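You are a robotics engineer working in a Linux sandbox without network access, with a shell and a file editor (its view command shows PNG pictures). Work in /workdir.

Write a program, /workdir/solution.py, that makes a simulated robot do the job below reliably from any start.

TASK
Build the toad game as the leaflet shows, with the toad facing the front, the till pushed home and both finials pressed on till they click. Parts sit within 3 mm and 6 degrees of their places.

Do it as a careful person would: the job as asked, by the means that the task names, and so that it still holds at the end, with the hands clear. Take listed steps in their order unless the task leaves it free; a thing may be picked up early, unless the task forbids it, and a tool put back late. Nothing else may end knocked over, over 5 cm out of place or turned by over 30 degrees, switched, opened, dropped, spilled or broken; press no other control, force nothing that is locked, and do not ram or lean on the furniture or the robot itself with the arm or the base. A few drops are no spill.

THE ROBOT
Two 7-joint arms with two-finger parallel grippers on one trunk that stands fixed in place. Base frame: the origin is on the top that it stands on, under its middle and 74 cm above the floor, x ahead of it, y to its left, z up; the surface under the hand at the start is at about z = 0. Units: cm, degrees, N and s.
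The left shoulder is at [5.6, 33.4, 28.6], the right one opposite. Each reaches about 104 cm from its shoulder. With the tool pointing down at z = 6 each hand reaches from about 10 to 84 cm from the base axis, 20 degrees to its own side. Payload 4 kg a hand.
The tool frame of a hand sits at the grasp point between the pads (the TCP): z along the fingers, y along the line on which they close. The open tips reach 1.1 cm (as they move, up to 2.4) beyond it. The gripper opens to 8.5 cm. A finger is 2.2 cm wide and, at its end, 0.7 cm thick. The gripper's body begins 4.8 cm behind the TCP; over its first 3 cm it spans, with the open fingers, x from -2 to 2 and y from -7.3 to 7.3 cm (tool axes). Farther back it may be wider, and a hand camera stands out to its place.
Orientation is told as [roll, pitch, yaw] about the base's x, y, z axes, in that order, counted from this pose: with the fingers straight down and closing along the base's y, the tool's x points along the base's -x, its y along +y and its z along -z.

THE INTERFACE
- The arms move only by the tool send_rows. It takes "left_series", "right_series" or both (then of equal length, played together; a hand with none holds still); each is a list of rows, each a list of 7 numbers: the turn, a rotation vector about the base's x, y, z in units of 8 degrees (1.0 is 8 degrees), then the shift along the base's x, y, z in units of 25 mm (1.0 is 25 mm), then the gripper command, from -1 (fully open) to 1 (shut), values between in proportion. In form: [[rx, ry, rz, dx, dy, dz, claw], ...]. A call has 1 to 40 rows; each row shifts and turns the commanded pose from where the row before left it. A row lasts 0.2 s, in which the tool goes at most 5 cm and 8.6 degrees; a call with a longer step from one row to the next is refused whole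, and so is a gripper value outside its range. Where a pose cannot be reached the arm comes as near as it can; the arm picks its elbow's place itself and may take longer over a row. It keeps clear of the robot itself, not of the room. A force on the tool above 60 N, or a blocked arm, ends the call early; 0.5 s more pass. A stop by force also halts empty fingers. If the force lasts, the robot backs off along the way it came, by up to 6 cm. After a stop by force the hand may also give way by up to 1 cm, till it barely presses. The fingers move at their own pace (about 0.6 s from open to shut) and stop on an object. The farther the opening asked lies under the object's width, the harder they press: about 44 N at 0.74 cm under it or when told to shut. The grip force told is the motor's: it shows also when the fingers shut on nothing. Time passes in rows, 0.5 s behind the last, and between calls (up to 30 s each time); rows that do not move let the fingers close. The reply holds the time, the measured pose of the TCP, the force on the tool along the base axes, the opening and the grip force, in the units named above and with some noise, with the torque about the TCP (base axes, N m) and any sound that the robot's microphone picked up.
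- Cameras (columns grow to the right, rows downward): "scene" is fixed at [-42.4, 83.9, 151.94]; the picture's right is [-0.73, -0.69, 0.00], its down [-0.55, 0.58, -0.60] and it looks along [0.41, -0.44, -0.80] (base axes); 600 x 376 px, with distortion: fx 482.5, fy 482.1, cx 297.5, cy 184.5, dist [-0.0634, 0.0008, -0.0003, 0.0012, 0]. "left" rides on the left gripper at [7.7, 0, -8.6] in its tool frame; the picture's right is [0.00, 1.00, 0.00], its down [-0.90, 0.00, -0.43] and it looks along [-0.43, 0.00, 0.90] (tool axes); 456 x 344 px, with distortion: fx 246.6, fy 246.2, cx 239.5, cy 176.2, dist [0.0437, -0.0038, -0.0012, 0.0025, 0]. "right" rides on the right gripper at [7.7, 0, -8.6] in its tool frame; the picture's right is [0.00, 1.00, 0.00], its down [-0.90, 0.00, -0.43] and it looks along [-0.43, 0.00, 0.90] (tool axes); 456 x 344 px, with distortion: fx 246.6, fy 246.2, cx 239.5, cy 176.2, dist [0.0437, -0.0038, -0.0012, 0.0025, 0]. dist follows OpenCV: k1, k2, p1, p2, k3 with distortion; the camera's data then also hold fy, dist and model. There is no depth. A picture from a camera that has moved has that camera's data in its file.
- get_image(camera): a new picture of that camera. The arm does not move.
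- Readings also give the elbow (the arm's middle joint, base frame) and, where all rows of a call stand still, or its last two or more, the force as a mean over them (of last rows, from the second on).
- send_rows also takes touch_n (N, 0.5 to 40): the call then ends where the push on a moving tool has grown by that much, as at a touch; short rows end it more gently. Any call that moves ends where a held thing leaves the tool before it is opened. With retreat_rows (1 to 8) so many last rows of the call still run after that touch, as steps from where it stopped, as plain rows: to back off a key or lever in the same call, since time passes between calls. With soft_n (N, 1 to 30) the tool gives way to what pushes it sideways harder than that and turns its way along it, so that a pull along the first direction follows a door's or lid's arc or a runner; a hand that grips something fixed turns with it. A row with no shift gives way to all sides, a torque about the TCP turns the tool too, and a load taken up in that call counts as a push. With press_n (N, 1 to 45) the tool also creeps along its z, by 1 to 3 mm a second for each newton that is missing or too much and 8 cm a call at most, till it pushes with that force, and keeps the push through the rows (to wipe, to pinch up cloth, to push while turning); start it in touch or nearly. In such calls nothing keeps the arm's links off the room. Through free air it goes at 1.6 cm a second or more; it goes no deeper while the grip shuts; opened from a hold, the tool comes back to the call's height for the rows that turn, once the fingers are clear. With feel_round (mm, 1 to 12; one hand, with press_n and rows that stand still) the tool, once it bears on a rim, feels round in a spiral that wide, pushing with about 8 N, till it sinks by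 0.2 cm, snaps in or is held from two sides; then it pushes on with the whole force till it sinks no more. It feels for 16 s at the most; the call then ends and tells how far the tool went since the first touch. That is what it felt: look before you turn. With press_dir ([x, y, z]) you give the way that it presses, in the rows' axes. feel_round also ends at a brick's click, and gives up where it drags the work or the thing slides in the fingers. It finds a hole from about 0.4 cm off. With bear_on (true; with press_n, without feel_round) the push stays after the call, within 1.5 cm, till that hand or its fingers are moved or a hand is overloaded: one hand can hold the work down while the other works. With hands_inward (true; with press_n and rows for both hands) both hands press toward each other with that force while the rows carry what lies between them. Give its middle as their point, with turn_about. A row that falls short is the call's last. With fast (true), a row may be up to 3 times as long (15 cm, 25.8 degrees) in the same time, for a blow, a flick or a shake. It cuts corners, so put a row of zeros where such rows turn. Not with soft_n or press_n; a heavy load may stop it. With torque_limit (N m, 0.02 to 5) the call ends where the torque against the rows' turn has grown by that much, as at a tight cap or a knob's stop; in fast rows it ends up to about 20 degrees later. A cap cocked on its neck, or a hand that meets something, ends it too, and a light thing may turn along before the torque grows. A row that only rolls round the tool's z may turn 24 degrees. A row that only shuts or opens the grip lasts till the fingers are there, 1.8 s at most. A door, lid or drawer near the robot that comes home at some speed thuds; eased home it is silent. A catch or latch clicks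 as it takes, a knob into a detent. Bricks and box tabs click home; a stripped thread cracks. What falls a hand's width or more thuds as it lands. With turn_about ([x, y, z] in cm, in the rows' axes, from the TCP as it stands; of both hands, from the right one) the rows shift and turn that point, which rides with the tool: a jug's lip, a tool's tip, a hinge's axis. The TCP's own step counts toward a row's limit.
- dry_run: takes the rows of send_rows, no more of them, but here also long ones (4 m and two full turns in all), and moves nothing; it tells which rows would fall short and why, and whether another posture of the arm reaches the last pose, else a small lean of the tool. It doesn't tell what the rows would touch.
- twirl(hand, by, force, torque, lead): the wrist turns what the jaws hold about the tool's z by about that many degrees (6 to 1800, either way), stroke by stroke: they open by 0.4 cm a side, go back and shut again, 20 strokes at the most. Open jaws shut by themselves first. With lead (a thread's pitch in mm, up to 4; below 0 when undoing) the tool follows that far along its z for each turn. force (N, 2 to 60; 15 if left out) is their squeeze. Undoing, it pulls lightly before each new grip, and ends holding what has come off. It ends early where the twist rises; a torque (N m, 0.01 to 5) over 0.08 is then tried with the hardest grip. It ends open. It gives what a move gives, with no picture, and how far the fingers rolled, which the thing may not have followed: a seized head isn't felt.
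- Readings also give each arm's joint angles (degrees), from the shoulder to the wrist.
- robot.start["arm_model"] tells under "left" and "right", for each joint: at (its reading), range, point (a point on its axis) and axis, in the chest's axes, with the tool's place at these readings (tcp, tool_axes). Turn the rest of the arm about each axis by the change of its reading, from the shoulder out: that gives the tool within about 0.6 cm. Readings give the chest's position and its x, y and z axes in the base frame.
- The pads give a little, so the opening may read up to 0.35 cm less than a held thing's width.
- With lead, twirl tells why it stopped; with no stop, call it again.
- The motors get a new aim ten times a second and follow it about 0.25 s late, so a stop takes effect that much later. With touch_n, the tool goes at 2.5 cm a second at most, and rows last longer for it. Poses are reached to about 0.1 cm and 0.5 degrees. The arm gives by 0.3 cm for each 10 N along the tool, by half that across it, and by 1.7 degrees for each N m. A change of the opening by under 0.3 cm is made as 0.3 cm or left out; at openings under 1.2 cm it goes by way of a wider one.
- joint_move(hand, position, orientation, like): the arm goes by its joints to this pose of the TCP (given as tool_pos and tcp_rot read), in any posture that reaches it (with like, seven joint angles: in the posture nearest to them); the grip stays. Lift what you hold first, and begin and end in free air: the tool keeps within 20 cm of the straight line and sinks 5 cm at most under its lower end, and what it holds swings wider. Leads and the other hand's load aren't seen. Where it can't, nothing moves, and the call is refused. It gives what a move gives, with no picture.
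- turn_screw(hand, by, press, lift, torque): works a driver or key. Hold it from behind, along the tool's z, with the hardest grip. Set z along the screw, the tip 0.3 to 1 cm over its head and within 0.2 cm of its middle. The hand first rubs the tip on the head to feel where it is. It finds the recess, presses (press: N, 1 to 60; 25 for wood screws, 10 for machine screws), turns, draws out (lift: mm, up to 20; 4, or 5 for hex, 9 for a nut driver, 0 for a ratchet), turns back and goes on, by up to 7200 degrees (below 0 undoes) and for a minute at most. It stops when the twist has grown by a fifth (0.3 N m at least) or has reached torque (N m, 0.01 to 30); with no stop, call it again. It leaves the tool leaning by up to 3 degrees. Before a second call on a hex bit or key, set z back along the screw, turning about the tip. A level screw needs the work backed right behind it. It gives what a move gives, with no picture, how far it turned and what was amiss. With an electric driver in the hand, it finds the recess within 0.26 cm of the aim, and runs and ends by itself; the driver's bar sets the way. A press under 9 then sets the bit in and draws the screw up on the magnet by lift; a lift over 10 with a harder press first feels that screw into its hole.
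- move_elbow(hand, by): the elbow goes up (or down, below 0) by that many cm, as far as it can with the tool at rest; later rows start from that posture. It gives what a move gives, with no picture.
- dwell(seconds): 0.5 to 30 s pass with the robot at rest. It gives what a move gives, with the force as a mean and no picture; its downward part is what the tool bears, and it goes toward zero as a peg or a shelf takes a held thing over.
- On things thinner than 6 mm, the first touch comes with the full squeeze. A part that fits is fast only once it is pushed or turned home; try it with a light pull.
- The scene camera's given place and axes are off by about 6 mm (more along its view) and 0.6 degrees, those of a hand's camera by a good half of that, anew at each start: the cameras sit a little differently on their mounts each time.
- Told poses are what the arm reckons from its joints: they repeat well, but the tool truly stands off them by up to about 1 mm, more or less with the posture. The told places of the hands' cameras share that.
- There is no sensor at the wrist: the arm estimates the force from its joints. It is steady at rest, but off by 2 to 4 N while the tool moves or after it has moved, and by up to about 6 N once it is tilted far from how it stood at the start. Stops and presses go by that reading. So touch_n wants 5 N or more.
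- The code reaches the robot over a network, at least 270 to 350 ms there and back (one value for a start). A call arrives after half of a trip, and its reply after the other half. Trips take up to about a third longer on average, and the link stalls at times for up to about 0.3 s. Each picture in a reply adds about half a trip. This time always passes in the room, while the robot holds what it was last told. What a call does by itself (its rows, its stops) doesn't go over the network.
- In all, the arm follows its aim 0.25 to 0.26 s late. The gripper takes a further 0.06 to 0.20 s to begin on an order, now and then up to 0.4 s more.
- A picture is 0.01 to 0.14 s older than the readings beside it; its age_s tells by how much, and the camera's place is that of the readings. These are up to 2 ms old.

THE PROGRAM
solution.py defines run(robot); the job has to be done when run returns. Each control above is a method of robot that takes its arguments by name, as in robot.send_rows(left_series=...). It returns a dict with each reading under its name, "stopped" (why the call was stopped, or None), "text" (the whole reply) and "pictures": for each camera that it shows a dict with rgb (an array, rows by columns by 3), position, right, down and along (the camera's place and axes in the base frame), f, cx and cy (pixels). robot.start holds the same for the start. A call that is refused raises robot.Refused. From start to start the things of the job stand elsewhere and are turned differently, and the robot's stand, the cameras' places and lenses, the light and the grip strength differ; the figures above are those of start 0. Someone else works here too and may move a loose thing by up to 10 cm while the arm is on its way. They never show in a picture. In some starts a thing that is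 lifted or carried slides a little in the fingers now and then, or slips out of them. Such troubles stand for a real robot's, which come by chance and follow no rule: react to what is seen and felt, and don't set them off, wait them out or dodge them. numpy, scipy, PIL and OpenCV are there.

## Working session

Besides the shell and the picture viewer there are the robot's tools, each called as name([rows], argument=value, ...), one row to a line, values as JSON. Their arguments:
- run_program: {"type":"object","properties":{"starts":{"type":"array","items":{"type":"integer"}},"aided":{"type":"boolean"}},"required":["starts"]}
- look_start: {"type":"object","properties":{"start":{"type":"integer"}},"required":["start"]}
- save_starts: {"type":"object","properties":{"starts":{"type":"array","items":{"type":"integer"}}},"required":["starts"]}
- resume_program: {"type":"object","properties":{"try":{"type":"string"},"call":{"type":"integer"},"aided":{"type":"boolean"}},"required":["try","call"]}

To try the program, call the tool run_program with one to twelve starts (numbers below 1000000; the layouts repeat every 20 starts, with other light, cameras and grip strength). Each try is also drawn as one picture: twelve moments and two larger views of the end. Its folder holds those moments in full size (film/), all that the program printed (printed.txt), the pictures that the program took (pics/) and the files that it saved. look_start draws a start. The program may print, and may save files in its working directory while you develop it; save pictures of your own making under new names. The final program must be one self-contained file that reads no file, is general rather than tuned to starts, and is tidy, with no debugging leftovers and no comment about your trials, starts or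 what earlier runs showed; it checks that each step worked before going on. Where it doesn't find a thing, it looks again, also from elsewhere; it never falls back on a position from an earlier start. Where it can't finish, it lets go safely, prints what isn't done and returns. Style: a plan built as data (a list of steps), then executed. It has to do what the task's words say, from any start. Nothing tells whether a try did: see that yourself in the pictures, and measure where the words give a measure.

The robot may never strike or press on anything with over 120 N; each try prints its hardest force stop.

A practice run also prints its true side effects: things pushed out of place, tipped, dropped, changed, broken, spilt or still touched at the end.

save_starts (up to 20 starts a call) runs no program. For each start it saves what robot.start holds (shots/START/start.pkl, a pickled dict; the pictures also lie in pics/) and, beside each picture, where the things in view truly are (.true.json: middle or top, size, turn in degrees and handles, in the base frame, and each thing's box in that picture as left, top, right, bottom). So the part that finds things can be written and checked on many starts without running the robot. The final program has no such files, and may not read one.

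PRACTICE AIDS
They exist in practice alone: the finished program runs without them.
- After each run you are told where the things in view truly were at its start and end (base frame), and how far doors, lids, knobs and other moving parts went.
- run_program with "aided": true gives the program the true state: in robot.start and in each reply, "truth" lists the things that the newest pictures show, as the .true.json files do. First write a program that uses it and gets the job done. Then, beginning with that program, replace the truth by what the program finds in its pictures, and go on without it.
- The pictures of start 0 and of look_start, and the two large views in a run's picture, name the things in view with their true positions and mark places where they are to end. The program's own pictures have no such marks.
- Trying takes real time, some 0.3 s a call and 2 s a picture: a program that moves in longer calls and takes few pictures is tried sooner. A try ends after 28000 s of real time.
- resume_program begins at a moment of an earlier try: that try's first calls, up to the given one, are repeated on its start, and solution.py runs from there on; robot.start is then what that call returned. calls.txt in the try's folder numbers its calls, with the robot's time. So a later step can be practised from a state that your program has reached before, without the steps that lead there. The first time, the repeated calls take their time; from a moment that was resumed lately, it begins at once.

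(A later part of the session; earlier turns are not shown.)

View /workdir/tmp/a.png

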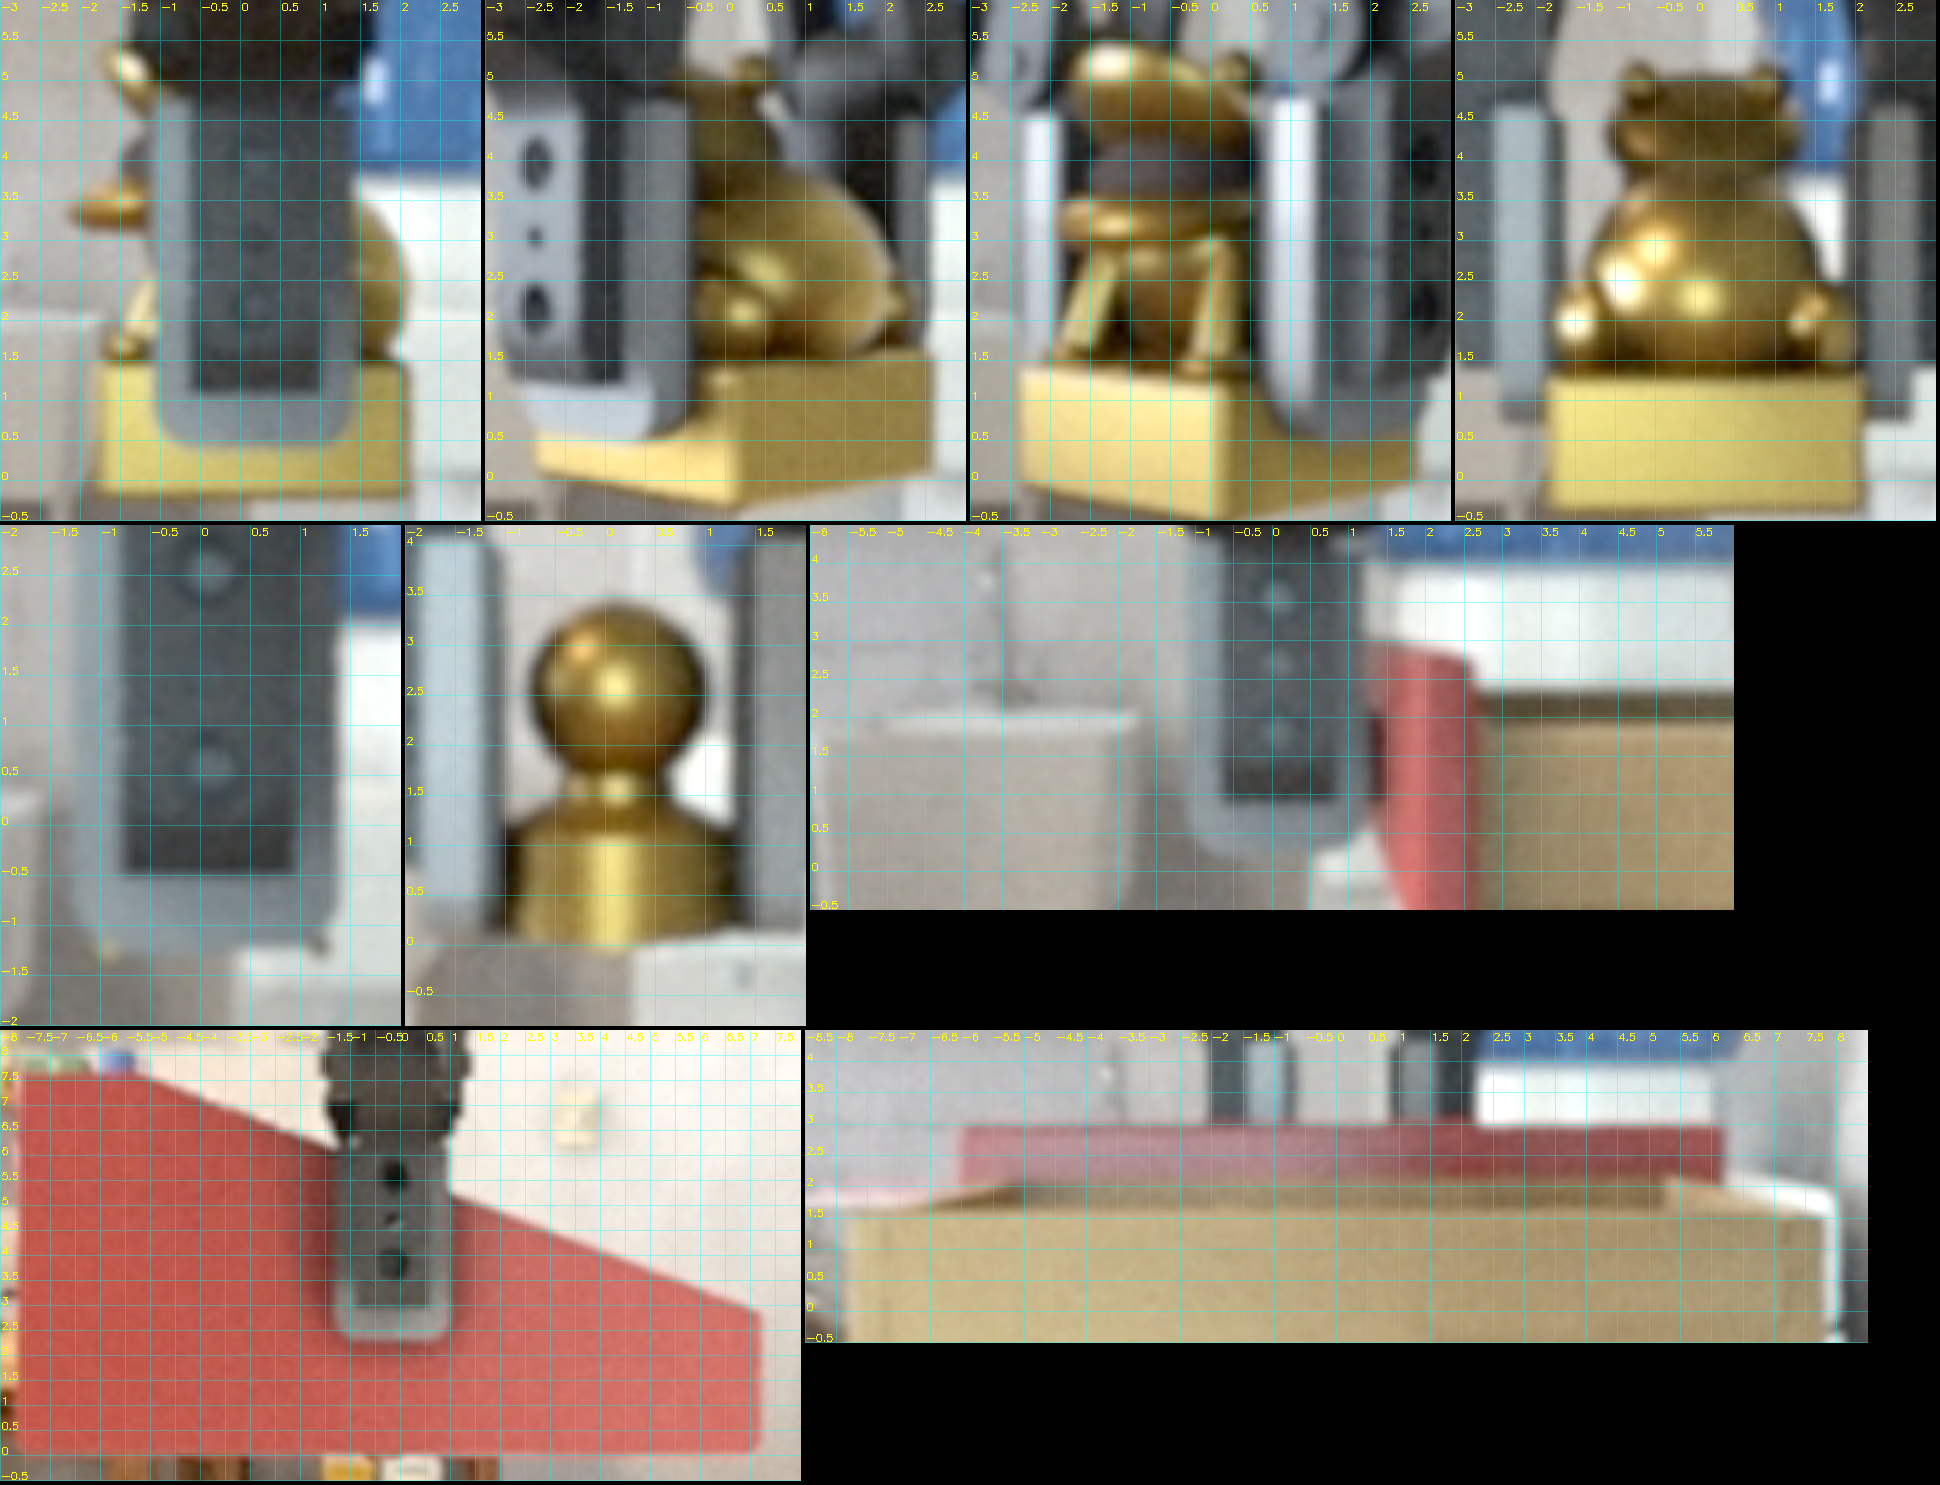

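View /workdir/tmp/b.png

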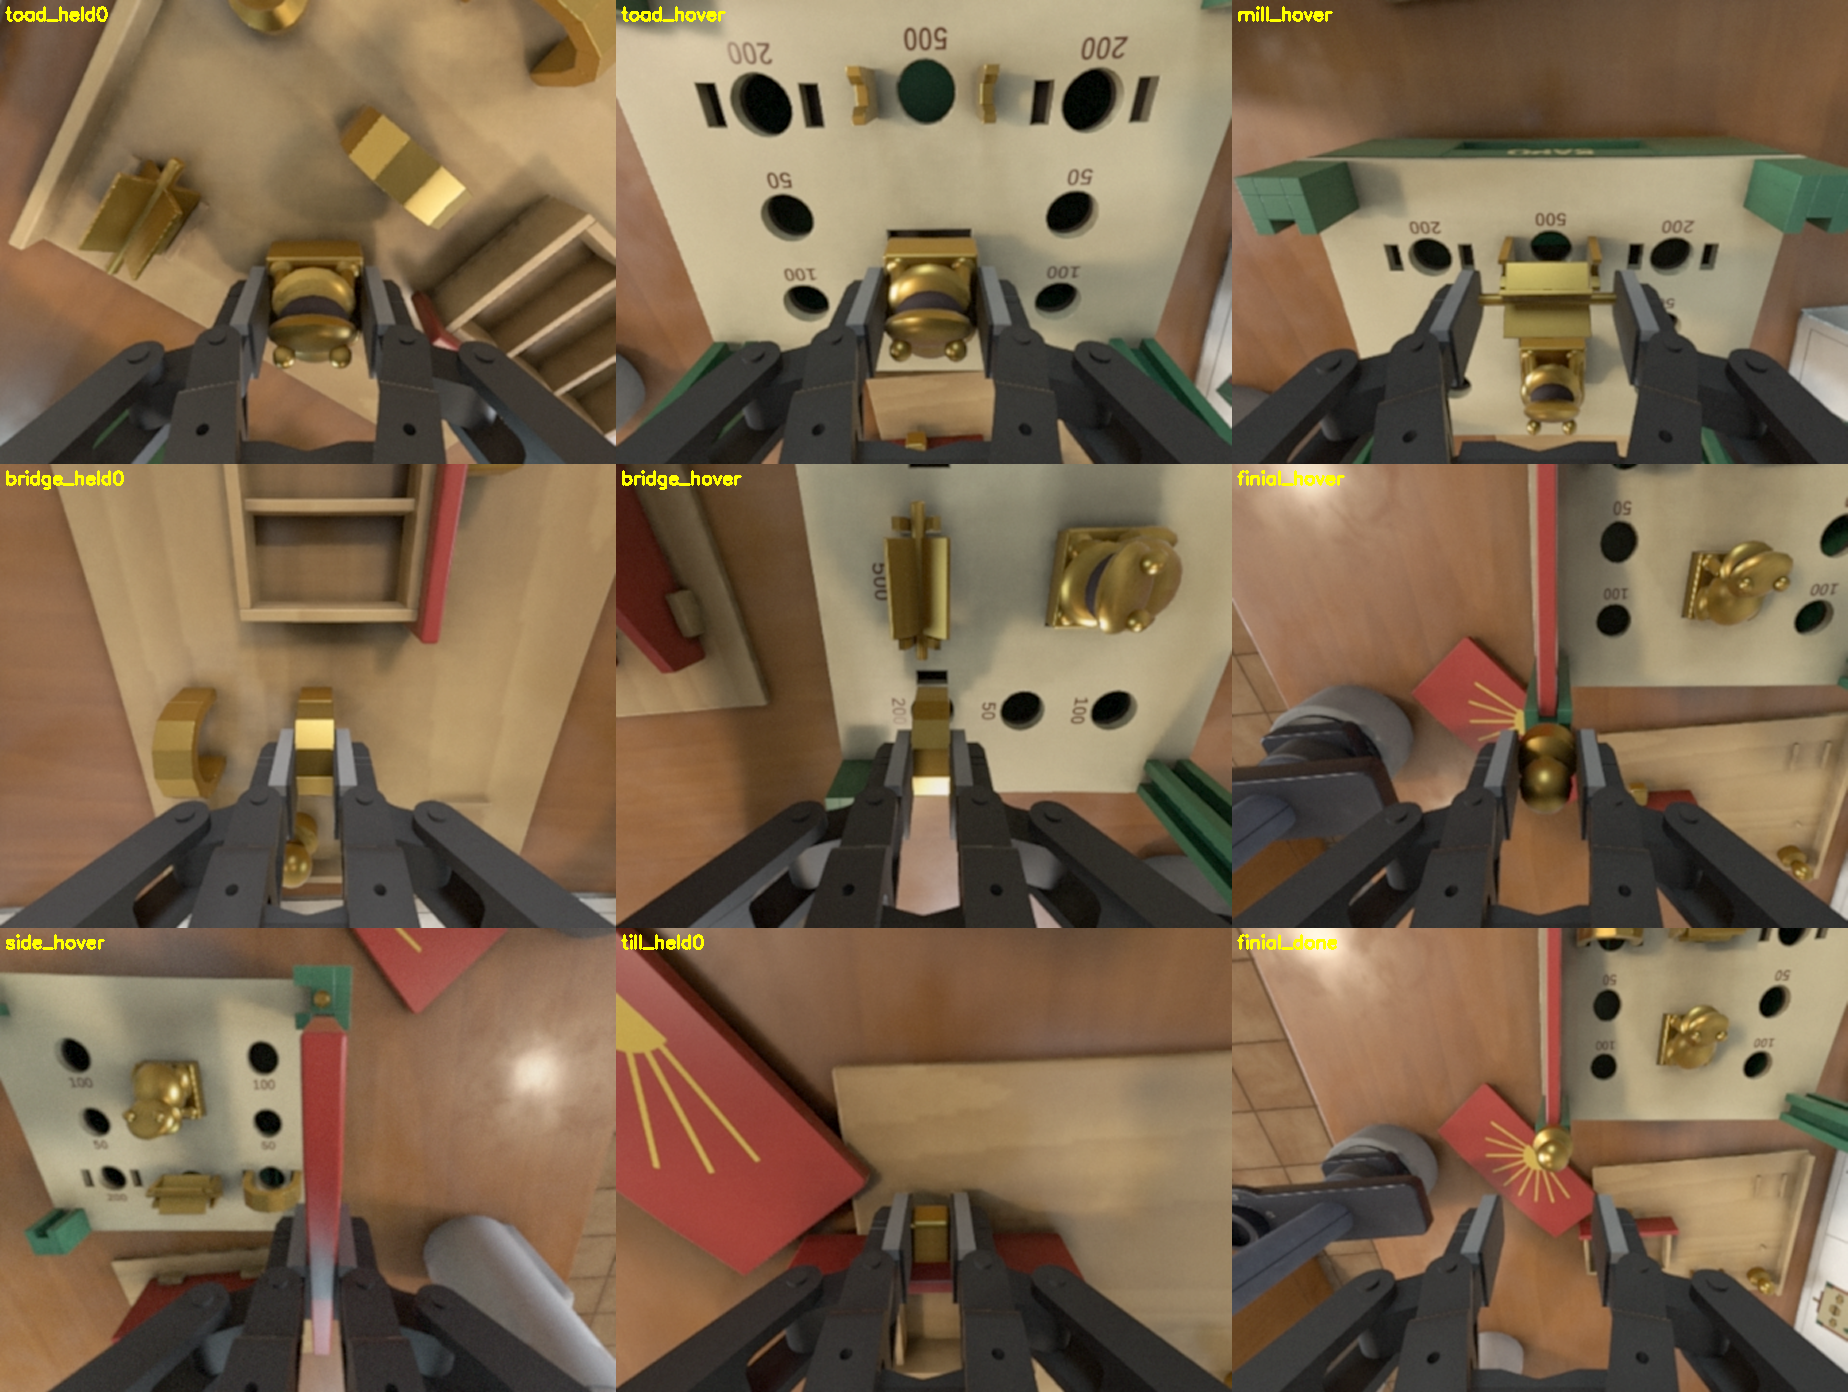

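```bash
cd /workdir; ls -la . src runs; wc -l src/*.py *.py; cat src/a_base.py src/b_shape.py
```

```text
.:
total 100
drwxr-xr-x  8 agent agent  4096 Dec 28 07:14 .
drwxr-xr-x 22 root  root   4096 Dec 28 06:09 ..
-rw-r--r--  1 agent agent  1723 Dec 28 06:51 dev.py
-rw-r--r--  1 agent agent  3675 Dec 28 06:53 ex1.py
-rw-r--r--  1 agent agent  2844 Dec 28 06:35 geo.py
-rw-r--r--  1 agent agent  1459 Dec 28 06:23 lib0.py
-rw-r--r--  1 agent agent  2189 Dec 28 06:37 lib1.py
-rw-r--r--  1 agent agent  3345 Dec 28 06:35 m1.py
-rw-r--r--  1 agent agent   359 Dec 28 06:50 m2.py
-rw-r--r--  1 agent agent  2485 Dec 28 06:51 m3.py
-rw-r--r--  1 agent agent  1042 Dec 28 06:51 m4.py
-rw-r--r--  1 agent agent  6766 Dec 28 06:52 m5.py
-rw-r--r--  1 agent agent   781 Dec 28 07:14 m6.py
drwxr-xr-x  2 agent agent  4096 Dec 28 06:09 pics
drwxr-xr-x  6 agent agent  4096 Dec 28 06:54 runs
drwxr-xr-x 22 agent agent  4096 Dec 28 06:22 shots
-rw-r--r--  1 agent agent 11771 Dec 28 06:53 solution.py
drwxr-xr-x  2 agent agent  4096 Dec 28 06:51 src
drwxr-xr-x  3 agent agent  4096 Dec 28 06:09 start0
-rw-r--r--  1 agent agent   656 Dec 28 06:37 t_kin.py
drwxr-xr-x  2 agent agent  4096 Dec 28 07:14 tmp
-rw-r--r--  1 agent agent   626 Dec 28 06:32 viz.py

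runs:
total 24
drwxr-xr-x 6 agent agent 4096 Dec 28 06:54 .
drwxr-xr-x 8 agent agent 4096 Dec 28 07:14 ..
drwxr-xr-x 4 agent agent 4096 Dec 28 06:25 002_start0
drwxr-xr-x 4 agent agent 4096 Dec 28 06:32 003_start0
drwxr-xr-x 4 agent agent 4096 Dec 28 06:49 004_start0
drwxr-xr-x 4 agent agent 4096 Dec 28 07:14 005_start0

src:
total 32
drwxr-xr-x 2 agent agent 4096 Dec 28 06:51 .
drwxr-xr-x 8 agent agent 4096 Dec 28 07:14 ..
-rw-r--r-- 1 agent agent 2258 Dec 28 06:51 a_base.py
-rw-r--r-- 1 agent agent 5241 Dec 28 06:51 b_shape.py
-rw-r--r-- 1 agent agent 3318 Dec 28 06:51 c_models.py
-rw-r--r-- 1 agent agent 1795 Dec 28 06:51 d_view.py
-rw-r--r-- 1 agent agent 3649 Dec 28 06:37 k_kin.py
   85 src/a_base.py
  109 src/b_shape.py
   67 src/c_models.py
   39 src/d_view.py
   76 src/k_kin.py
   29 dev.py
   47 ex1.py
   48 geo.py
   30 lib0.py
   35 lib1.py
   51 m1.py
    7 m2.py
   40 m3.py
   12 m4.py
   83 m5.py
   10 m6.py
  243 solution.py
   12 t_kin.py
   12 viz.py
 1035 total
"""Builds the toad game (sapo) with a two-armed robot.

Lengths are in cm, angles in degrees, forces in N; poses are 4 x 4 matrices.
"""
import itertools
from collections import namedtuple
from functools import cached_property, lru_cache

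import cv2
import numpy as np
from scipy import ndimage
from scipy.spatial import ConvexHull
from scipy.spatial.transform import Rotation

# ---------------------------------------------------------------------------
# Poses
# ---------------------------------------------------------------------------

X, Y, Z = np.eye(3)
DOWN = np.diag([-1.0, 1.0, -1.0, 1.0])      # the tool with its fingers straight down
inv = np.linalg.inv


def length(v):
    return np.linalg.norm(v, axis=-1)


def unit(v):
    v = np.asarray(v, float)
    return v / np.maximum(length(v), 1e-12)[..., None]


def shift(*offset):
    pose = np.eye(4)
    pose[:3, 3] = np.ravel(offset)
    return pose


def turn(axis, angle=1.0):
    pose = np.eye(4)
    pose[:3, :3] = cv2.Rodrigues(np.radians(np.asarray(axis, float) * angle))[0]
    return pose


def about(point, motion):
    """The motion, carried out about a point instead of the origin."""
    return shift(point) @ motion @ shift(-np.asarray(point))


def apply(pose, points):
    return np.asarray(points, float) @ pose[:3, :3].T + pose[:3, 3]


def rotvec(pose):
    return Rotation.from_matrix(pose[:3, :3]).as_rotvec(degrees=True)


def apart(a, b):
    """Distance and angle between two poses."""
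    return length(a[:3, 3] - b[:3, 3]), length(rotvec(inv(a) @ b))


def blend(a, b, share):
    pose = turn(rotvec(b @ inv(a)), share) @ a
    pose[:3, 3] = a[:3, 3] + share * (b[:3, 3] - a[:3, 3])
    return pose


def align(a, b):
    """The least turn that takes direction a to direction b."""
    axis = np.cross(unit(a), unit(b))
    if length(axis) < 1e-8:
        return np.eye(4) if np.dot(a, b) > 0 else turn(unit(np.cross(a, [0.3, 0.5, 0.8])), 180)
    return turn(unit(axis), np.degrees(np.arctan2(length(axis), unit(a) @ unit(b))))


def heading(direction):
    return np.degrees(np.arctan2(direction[1], direction[0]))


def slope(direction):
    """Angle between a direction and the vertical."""
    return np.degrees(np.arccos(np.clip(unit(direction)[2], -1, 1)))


# ---------------------------------------------------------------------------
# Shapes
# ---------------------------------------------------------------------------

def box(xs, ys, zs):
    return np.array(list(itertools.product(xs, ys, zs)), float)


def slab(profile, half):
    """A profile of (x, z) points, drawn out along y."""
    return np.array([(x, y, z) for x, z in profile for y in (-half, half)])


def lathe(profile, sides=16):
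    """A profile of (radius, z) points, swept round z."""
    angles = np.linspace(0, 2 * np.pi, sides, endpoint=False)
    grow = 1 + (1 - np.cos(np.pi / sides)) * 2 / 3
    return np.array([(r * grow * np.cos(a), r * grow * np.sin(a), z) for r, z in profile for a in angles])


def ball(middle, radii, sides=14):
    angles = np.linspace(0, np.pi, sides // 2, endpoint=False) + np.pi / sides
    grow = 1 + (1 - np.cos(np.pi / sides)) * 2 / 3
    return lathe(grow * np.c_[np.sin(angles), np.cos(angles)], sides) * radii + middle


def rod(start, end, radius, sides=10):
    axis = np.subtract(end, start)
    return apply(shift(start) @ align(Z, axis), lathe([(radius, 0), (radius, length(axis))], sides))


def both_sides(*solids):
    return [solid * (side, 1, 1) for solid in solids for side in (-1, 1)]


Edges = namedtuple("Edges", "points tangents first second colours")


class Shape:
    """A rigid thing: convex solids, listed by colour, and the rims of holes in them."""

    def __init__(self, spacing=0.25, rims=(), **solids):
        self.spacing, self.rims = spacing, rims
        self.solids = [ConvexHull(solid) for group in solids.values() for solid in group]
        self.colours = [colour for colour, group in solids.items() for _ in group]
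        planes = [np.unique(hull.equations.round(5), axis=0) for hull in self.solids]
        self.planes = np.vstack(planes)
        self.starts = np.cumsum([0] + [len(p) for p in planes[:-1]])
        self.corners = np.vstack([hull.points[hull.vertices] for hull in self.solids])
        self.middle = (self.corners.min(0) + self.corners.max(0)) / 2
        self.radius = length(self.corners - self.middle).max()

    def distance(self, points):
        """A lower bound of each point's distance, below zero inside."""
        heights = points @ self.planes[:, :3].T + self.planes[:, 3]
        return np.maximum.reduceat(heights, self.starts, axis=1).min(1)

    def entry(self, eye, targets):
        """At which share of the way from the eye to each target the ray enters."""
        shares = np.full(len(targets), np.inf)
        near = length(np.cross(unit(targets - eye), self.middle - eye)) < self.radius
        if near.any():
            rates = ((targets[near] - eye) @ self.planes[:, :3].T + 1e-12).astype(np.float32)
            cuts = -(self.planes[:, :3] @ eye + self.planes[:, 3]).astype(np.float32) / rates
            enter = np.maximum.reduceat(np.where(rates < 0, cuts, -np.inf), self.starts, axis=1)
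            leave = np.minimum.reduceat(np.where(rates > 0, cuts, np.inf), self.starts, axis=1)
            shares[near] = np.where((enter < leave) & (enter > 0), enter, np.inf).min(1)
        return shares

    @cached_property
    def edges(self):
        """Points along the open edges, each with its two faces' normals."""
        lines = list(self.rims)
        for hull, colour in zip(self.solids, self.colours):
            normals = hull.equations[:, :3]
            for face, neighbours in enumerate(hull.neighbors):
                for corner, other in enumerate(neighbours):
                    if other > face and normals[face] @ normals[other] < 0.99999:
                        start, end = hull.points[np.delete(hull.simplices[face], corner)]
                        lines.append((start, end, normals[face], normals[other], colour))
        rows, colours = [], []
        for start, end, first, second, colour in lines:
            count = max(1, round(length(end - start) / self.spacing))
            for share in (np.arange(count) + 0.5) / count:
                rows.append((start + share * (end - start), unit(end - start), first, second))
                colours.append(colour)
        points, tangents, first, second = np.array(rows).transpose(1, 0, 2)
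        keep = np.all([self.distance(points + 0.02 * unit(way)) > -0.001
                       for way in (first + second, first - second, second - first)], axis=0)
        keep[:sum(max(1, round(length(r[1] - r[0]) / self.spacing)) for r in self.rims)] = True
        return Edges(points[keep], tangents[keep], first[keep], second[keep], np.array(colours)[keep])

    @cached_property
    def skin(self):
        """Points spread over the surface."""
        points = []
        for hull in self.solids:
            for triangle in hull.points[hull.simplices]:
                steps = int(np.ceil(length(triangle - np.roll(triangle, 1, 0)).max() / self.spacing))
                i, j = np.triu_indices(steps + 1)
                points.append(np.c_[i, j - i, steps - j] @ triangle / steps)
        points = np.vstack([self.corners] + points)
        points = points[np.unique(np.round(points / self.spacing), axis=0, return_index=True)[1]]
        return points[self.distance(points) > -0.05]


Body = namedtuple("Body", "shape pose")
```

```bash
cd /workdir; cat src/c_models.py src/d_view.py src/k_kin.py; cat dev.py
```

```text
# ---------------------------------------------------------------------------
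# The kit. Each thing's x runs to the right and its y to the back of the game.
# ---------------------------------------------------------------------------

DECK, POST_TOP = 7.0, 15.0
HOLES = [(x, y) for x in (-6, 6) for y in (4.6, 0.2, -4.2)] + [(0, -4.6)]
HOLE_RADIUS = 1.1
RECESSES = [(0, 2.6, 1.88, 1.88)] + [(x, -4.2, 0.38, 0.78) for x in (-7.8, -4.2, 4.2, 7.8)]


def deck_outlines():
    """The holes, the toad's socket and the bridges' slots, each counter-clockwise."""
    circle = lathe([(HOLE_RADIUS, DECK)], 20)
    square = np.array([(-1, -1, 0), (1, -1, 0), (1, 1, 0), (-1, 1, 0)])
    return ([circle + (x, y, 0) for x, y in HOLES]
            + [square * (w, d, 0) + (x, y, DECK) for x, y, w, d in RECESSES])


def cabinet_shape():
    rims = [(a, b, Z, np.cross(Z, unit(b - a)), "cream")
            for outline in deck_outlines() for a, b in zip(outline, np.roll(outline, -1, 0))]
    low, tall = (DECK, 10.0), (DECK, POST_TOP)
    posts = both_sides(
        box((8.8, 11), (-9, -7.42), low), box((8.8, 9.42), (-7.42, -6.8), low),
        box((10.38, 11), (-7.42, -6.8), low), box((9.42, 11), (7.42, 9), tall),
        box((8.8, 9.42), (8.38, 9), tall), box((8.8, 9.42), (6.8, 7.42), tall),
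        box((10.38, 11), (6.8, 7.42), tall))
    fittings = both_sides(box((1.8, 2.2), (-5.4, -3.8), (DECK, 8.6)), box((1.8, 2.2), (-5.4, -4.95), (8.6, 9.6)),
                          box((1.8, 2.2), (-4.25, -3.8), (8.6, 9.6)), rod((9.9, 7.9, POST_TOP), (9.9, 7.9, 15.8), 0.3))
    return Shape(0.4, rims, cream=[box((-11, 11), (-9, 9), (6.2, DECK))], brass=fittings,
                 green=posts + [box((-11, 11), (-9, 9), (0, 6.2))])


CABINET = cabinet_shape()


def fingertip(gap):
    """How far the fingertips reach beyond the grasp point at this opening."""
    return np.sqrt(5.75 ** 2 - (gap / 2 - 0.57) ** 2) - 3.3


@lru_cache(None)
def gripper_shapes(gap):
    """The fingers and the rest of the hand, in the tool frame."""
    inner, tip = gap / 2, fingertip(gap)

    def link(start, end, width):
        ring = lathe([(0.65, 0)], 8)[:, :2]
        return apply(turn(Z, 90), slab(np.vstack([ring + start, ring + end]), width))

    knuckle, heel = (inner + 0.75, tip - 4.4), (inner + 2.35, tip - 4.9)
    crank = (np.interp(gap, (0, 2.5, 8.5), (5.3, 5.75, 6.25)), np.interp(gap, (0, 2.5, 8.5), (-6.0, -6.7, -8.4)))
    finger = [box((-1.1, 1.1), (inner, inner + 0.7), (tip - 3.75, tip)),
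              box((-0.8, 0.8), (inner + 0.6, inner + 1.3), (tip - 4.4, tip - 0.7))]
    links = [link(knuckle, (1.32, -7.6), 1.95), link(knuckle, heel, 1.4), link(heel, crank, 1.4),
             link(crank, (3.1, -8.3), 1.0)]
    rest = [apply(turn(Z, 90), slab([(-2, -4.7), (2, -4.7), (4.1, -8), (-4.1, -8), (3.7, -10), (-3.7, -10)], 1.6)),
            lathe([(3.8, -9.8), (3.8, -22)], 12), lathe([(4.7, -22), (4.7, -35)], 12),
            box((-5.6, -3.3), (-1.8, 1.8), (-11.7, -8.1)), box((3.5, 8.1), (-4.8, 4.8), (-16.5, -13.6)),
            slab([(6.4, -9.0), (8.8, -8.0), (9.8, -10.3), (7.4, -11.3), (3.5, -12.3), (3.5, -11.3)], 1.8)]

    def pair(solids):
        return [solid * (1, side, 1) for solid in solids for side in (-1, 1)]

    return Shape(0.35, black=pair(finger)), Shape(0.9, black=pair(links) + rest)


# ---------------------------------------------------------------------------
# Pictures
# ---------------------------------------------------------------------------

def small_motion(values):
    """A shift (three values) and a turn (three more) as one pose."""
    return shift(values[:3]) @ turn(values[3:6])


class View:
    """One picture from a hand camera, with the hand as it then stood."""

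    def __init__(self, picture, tool, gap, correction):
        self.told = shift(picture["position"])
        axes = np.array([picture["right"], picture["down"], picture["along"]]).T
        self.told[:3, :3] = Rotation.from_matrix(axes).as_matrix()
        self.pose = self.told @ correction
        self.focal = np.array([picture["f"], picture.get("fy", picture["f"])])
        self.centre = np.array([picture["cx"], picture["cy"]])
        self.dist = np.array(picture.get("dist", np.zeros(5)), float)
        self.light = ((picture["rgb"].astype(np.float32) + 0.5) / 256) ** 2.2
        self.tool, self.gap = tool, gap

    def project(self, points, pose=None):
        pose = self.pose if pose is None else pose
        local = (points - pose[:3, 3]) @ pose[:3, :3]
        x, y = np.clip(np.moveaxis(local[..., :2] / np.maximum(local[..., 2:], 1e-3), -1, 0), -2, 2)
        k1, k2, p1, p2, k3 = self.dist
        r = x * x + y * y
        gain = 1 + r * (k1 + r * (k2 + r * k3))
        return np.stack([x * gain + 2 * p1 * x * y + p2 * (r + 2 * x * x),
                         y * gain + 2 * p2 * x * y + p1 * (r + 2 * y * y)], -1) * self.focal + self.centre


def sample(image, pixels, outside=0.0):
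    """The image's values at pixel places given as rows x columns x 2."""
    return cv2.remap(image, pixels.astype(np.float32), None, cv2.INTER_LINEAR, borderValue=(outside,) * 4)


# ---------------------------------------------------------------------------
# Arm kinematics
# ---------------------------------------------------------------------------

class Chain:
    """The joints of one arm, used to choose postures well inside their ranges."""

    REST = np.array([0.0, 20, -30, 90, 0, 70, 0])
    PULL = np.array([0.02, 0.1, 1.0, 0.0, 0.1, 0.05, 0.0])
    MARGIN = np.array([15.0, 15, 15, 5, 15, 8, 14])

    def __init__(self, model, chest):
        self.zero = np.array(model["at"])
        self.low, self.high = np.array(model["range"]).T
        self.points = apply(chest, model["point"])
        self.axes = unit(np.array(model["axis"]) @ chest[:3, :3].T)
        tool = shift(model["tcp"])
        tool[:3, :3] = Rotation.from_matrix(np.array(model["tool_axes"]).T).as_matrix()
        self.tool = chest @ tool

    def forward(self, angles):
        """Tool pose, and a point and an axis for each joint."""
        motion, points, axes = np.eye(4), [], []
        for point, axis, angle in zip(self.points, self.axes, angles - self.zero):
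            points.append(apply(motion, point))
            axes.append(motion[:3, :3] @ axis)
            step = turn(axis, angle)
            step[:3, 3] = point - step[:3, :3] @ point
            motion = motion @ step
        return motion @ self.tool, np.array(points), np.array(axes)

    def follow(self, goal, angles, relax=False):
        """Angles near the given ones that reach the goal, or None.

        With relax, the spare freedom moves the arm toward its rest posture.
        """
        low, high = self.low + self.MARGIN, self.high - self.MARGIN
        for _ in range(60):
            pose, points, axes = self.forward(angles)
            error = np.r_[goal[:3, 3] - pose[:3, 3], rotvec(goal @ inv(pose)) / 2]
            jacobian = np.c_[np.radians(np.cross(axes, pose[:3, 3] - points)), axes / 2].T
            excess = np.clip(angles, low, high) - angles
            pull = self.PULL * 1e-3 * relax
            stiff = 0.05 * (excess != 0) * relax
            step = np.linalg.solve(30 * jacobian.T @ jacobian + np.diag(pull + stiff + 1e-3),
                                   30 * jacobian.T @ error + pull * (self.REST - angles) + stiff * excess)
            angles = angles + step * min(1, 25 / np.abs(step).max(initial=1e-9))
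            if np.abs(step).max() < 0.3:
                break
        inside = np.all((angles > self.low + 1) & (angles < self.high - 1))
        return angles if inside and length(error) < 0.3 else None

    def postures(self, goal):
        """Easy postures that reach the goal, the easiest first."""
        wrist = goal[:3, 3] - 31 * goal[:3, 2] - self.points[1]
        seed = self.REST.copy()
        seed[0] = self.zero[0]
        _, points, axes = self.forward(seed)
        seed[0] += axes[0, 2] * ((heading(wrist) - heading(points[5] - points[1]) + 180) % 360 - 180)
        pose, _, axes = self.forward(seed)
        roll = rotvec(align(goal[:3, 2], pose[:3, 2]) @ goal @ inv(pose)) @ axes[6]
        found = []
        for last in (roll - 360, roll, roll + 360):
            if abs(last) < 235:
                angles = self.follow(goal, np.r_[seed[:6], last], relax=True)
                if angles is not None:
                    found.append(angles)
        return sorted(found, key=self.strain)

    def strain(self, angles):
        room = np.minimum(angles - self.low, self.high - angles) / self.MARGIN
        straight_wrist = max(0, 1 - abs(angles[5]) / 20)
        return (self.PULL @ ((angles - self.REST) / 90) ** 2
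                + np.sum(np.maximum(0, 1.3 - room) ** 2) + 2 * straight_wrist)


import pickle,glob,json,sys,time
def load(*mods):
    for m in mods: exec(compile(open(f'/workdir/src/{m}.py').read(),m,'exec'),globals())
load('a_base','b_shape','c_models','d_view')
def pose_of(d,side):
    T=shift(d[side+'_tool_pos']); T[:3,:3]=Rotation.from_euler('xyz',d[side+'_tcp_rot'],degrees=True).as_matrix(); return T@DOWN
def VW(run,n,cal=np.eye(4)):
    d=pickle.load(open(f'{run}/{n}.pkl','rb')); side,p=list(d['pictures'].items())[0]
    if 'last' in d: v=View(p,pose_of(d['last'],side),d['last'][side+'_finger_gap'],cal)
    else: v=View(p,None,8.5,cal)
    v.rgb=p['rgb']; v.name=n; v.side=side; return v
def contour(shape,pose,v,outer=False):
    e=shape.edges; eye=apply(inv(pose),v.pose[:3,3]); r=unit(eye-e.points)
    a=(r*e.first).sum(1); b=(r*e.second).sum(1); k=np.flatnonzero(a*b<0)
    k=k[shape.entry(eye,e.points[k])>1-.05/length(eye-e.points[k])]
    return k
def crop(v,bodies,centre,half,size=400,gain=.8):
    uv=v.project(np.array(centre,float)); h=half*246/apply(inv(v.pose),centre)[2]
    z=size/2/h; M=np.array([[z,0,size/2-z*uv[0]],[0,z,size/2-z*uv[1]]])
    im=cv2.warpAffine(v.rgb,M,(size,size),flags=cv2.INTER_CUBIC)[...,::-1]
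    im=np.ascontiguousarray((255*np.clip(im/max(1,np.percentile(im,99.8)),0,1)**gain).astype(np.uint8))
    for sh,T in bodies:
        for p in v.project(apply(T,sh.edges.points[contour(sh,T,v)]))@M[:,:2].T+M[:,2]:
            cv2.circle(im,tuple(np.int32(p*8)),9,(255,40,0),-1,cv2.LINE_AA,3)
    cv2.putText(im,getattr(v,'name',''),(3,12),0,.45,(0,255,255),1); return im
def sheet(ims,out,cols=4):
    ims=list(ims)
    while len(ims)%cols: ims.append(ims[0]*0)
    cv2.imwrite(out,np.vstack([np.hstack(ims[i:i+cols]) for i in range(0,len(ims),cols)]))
```

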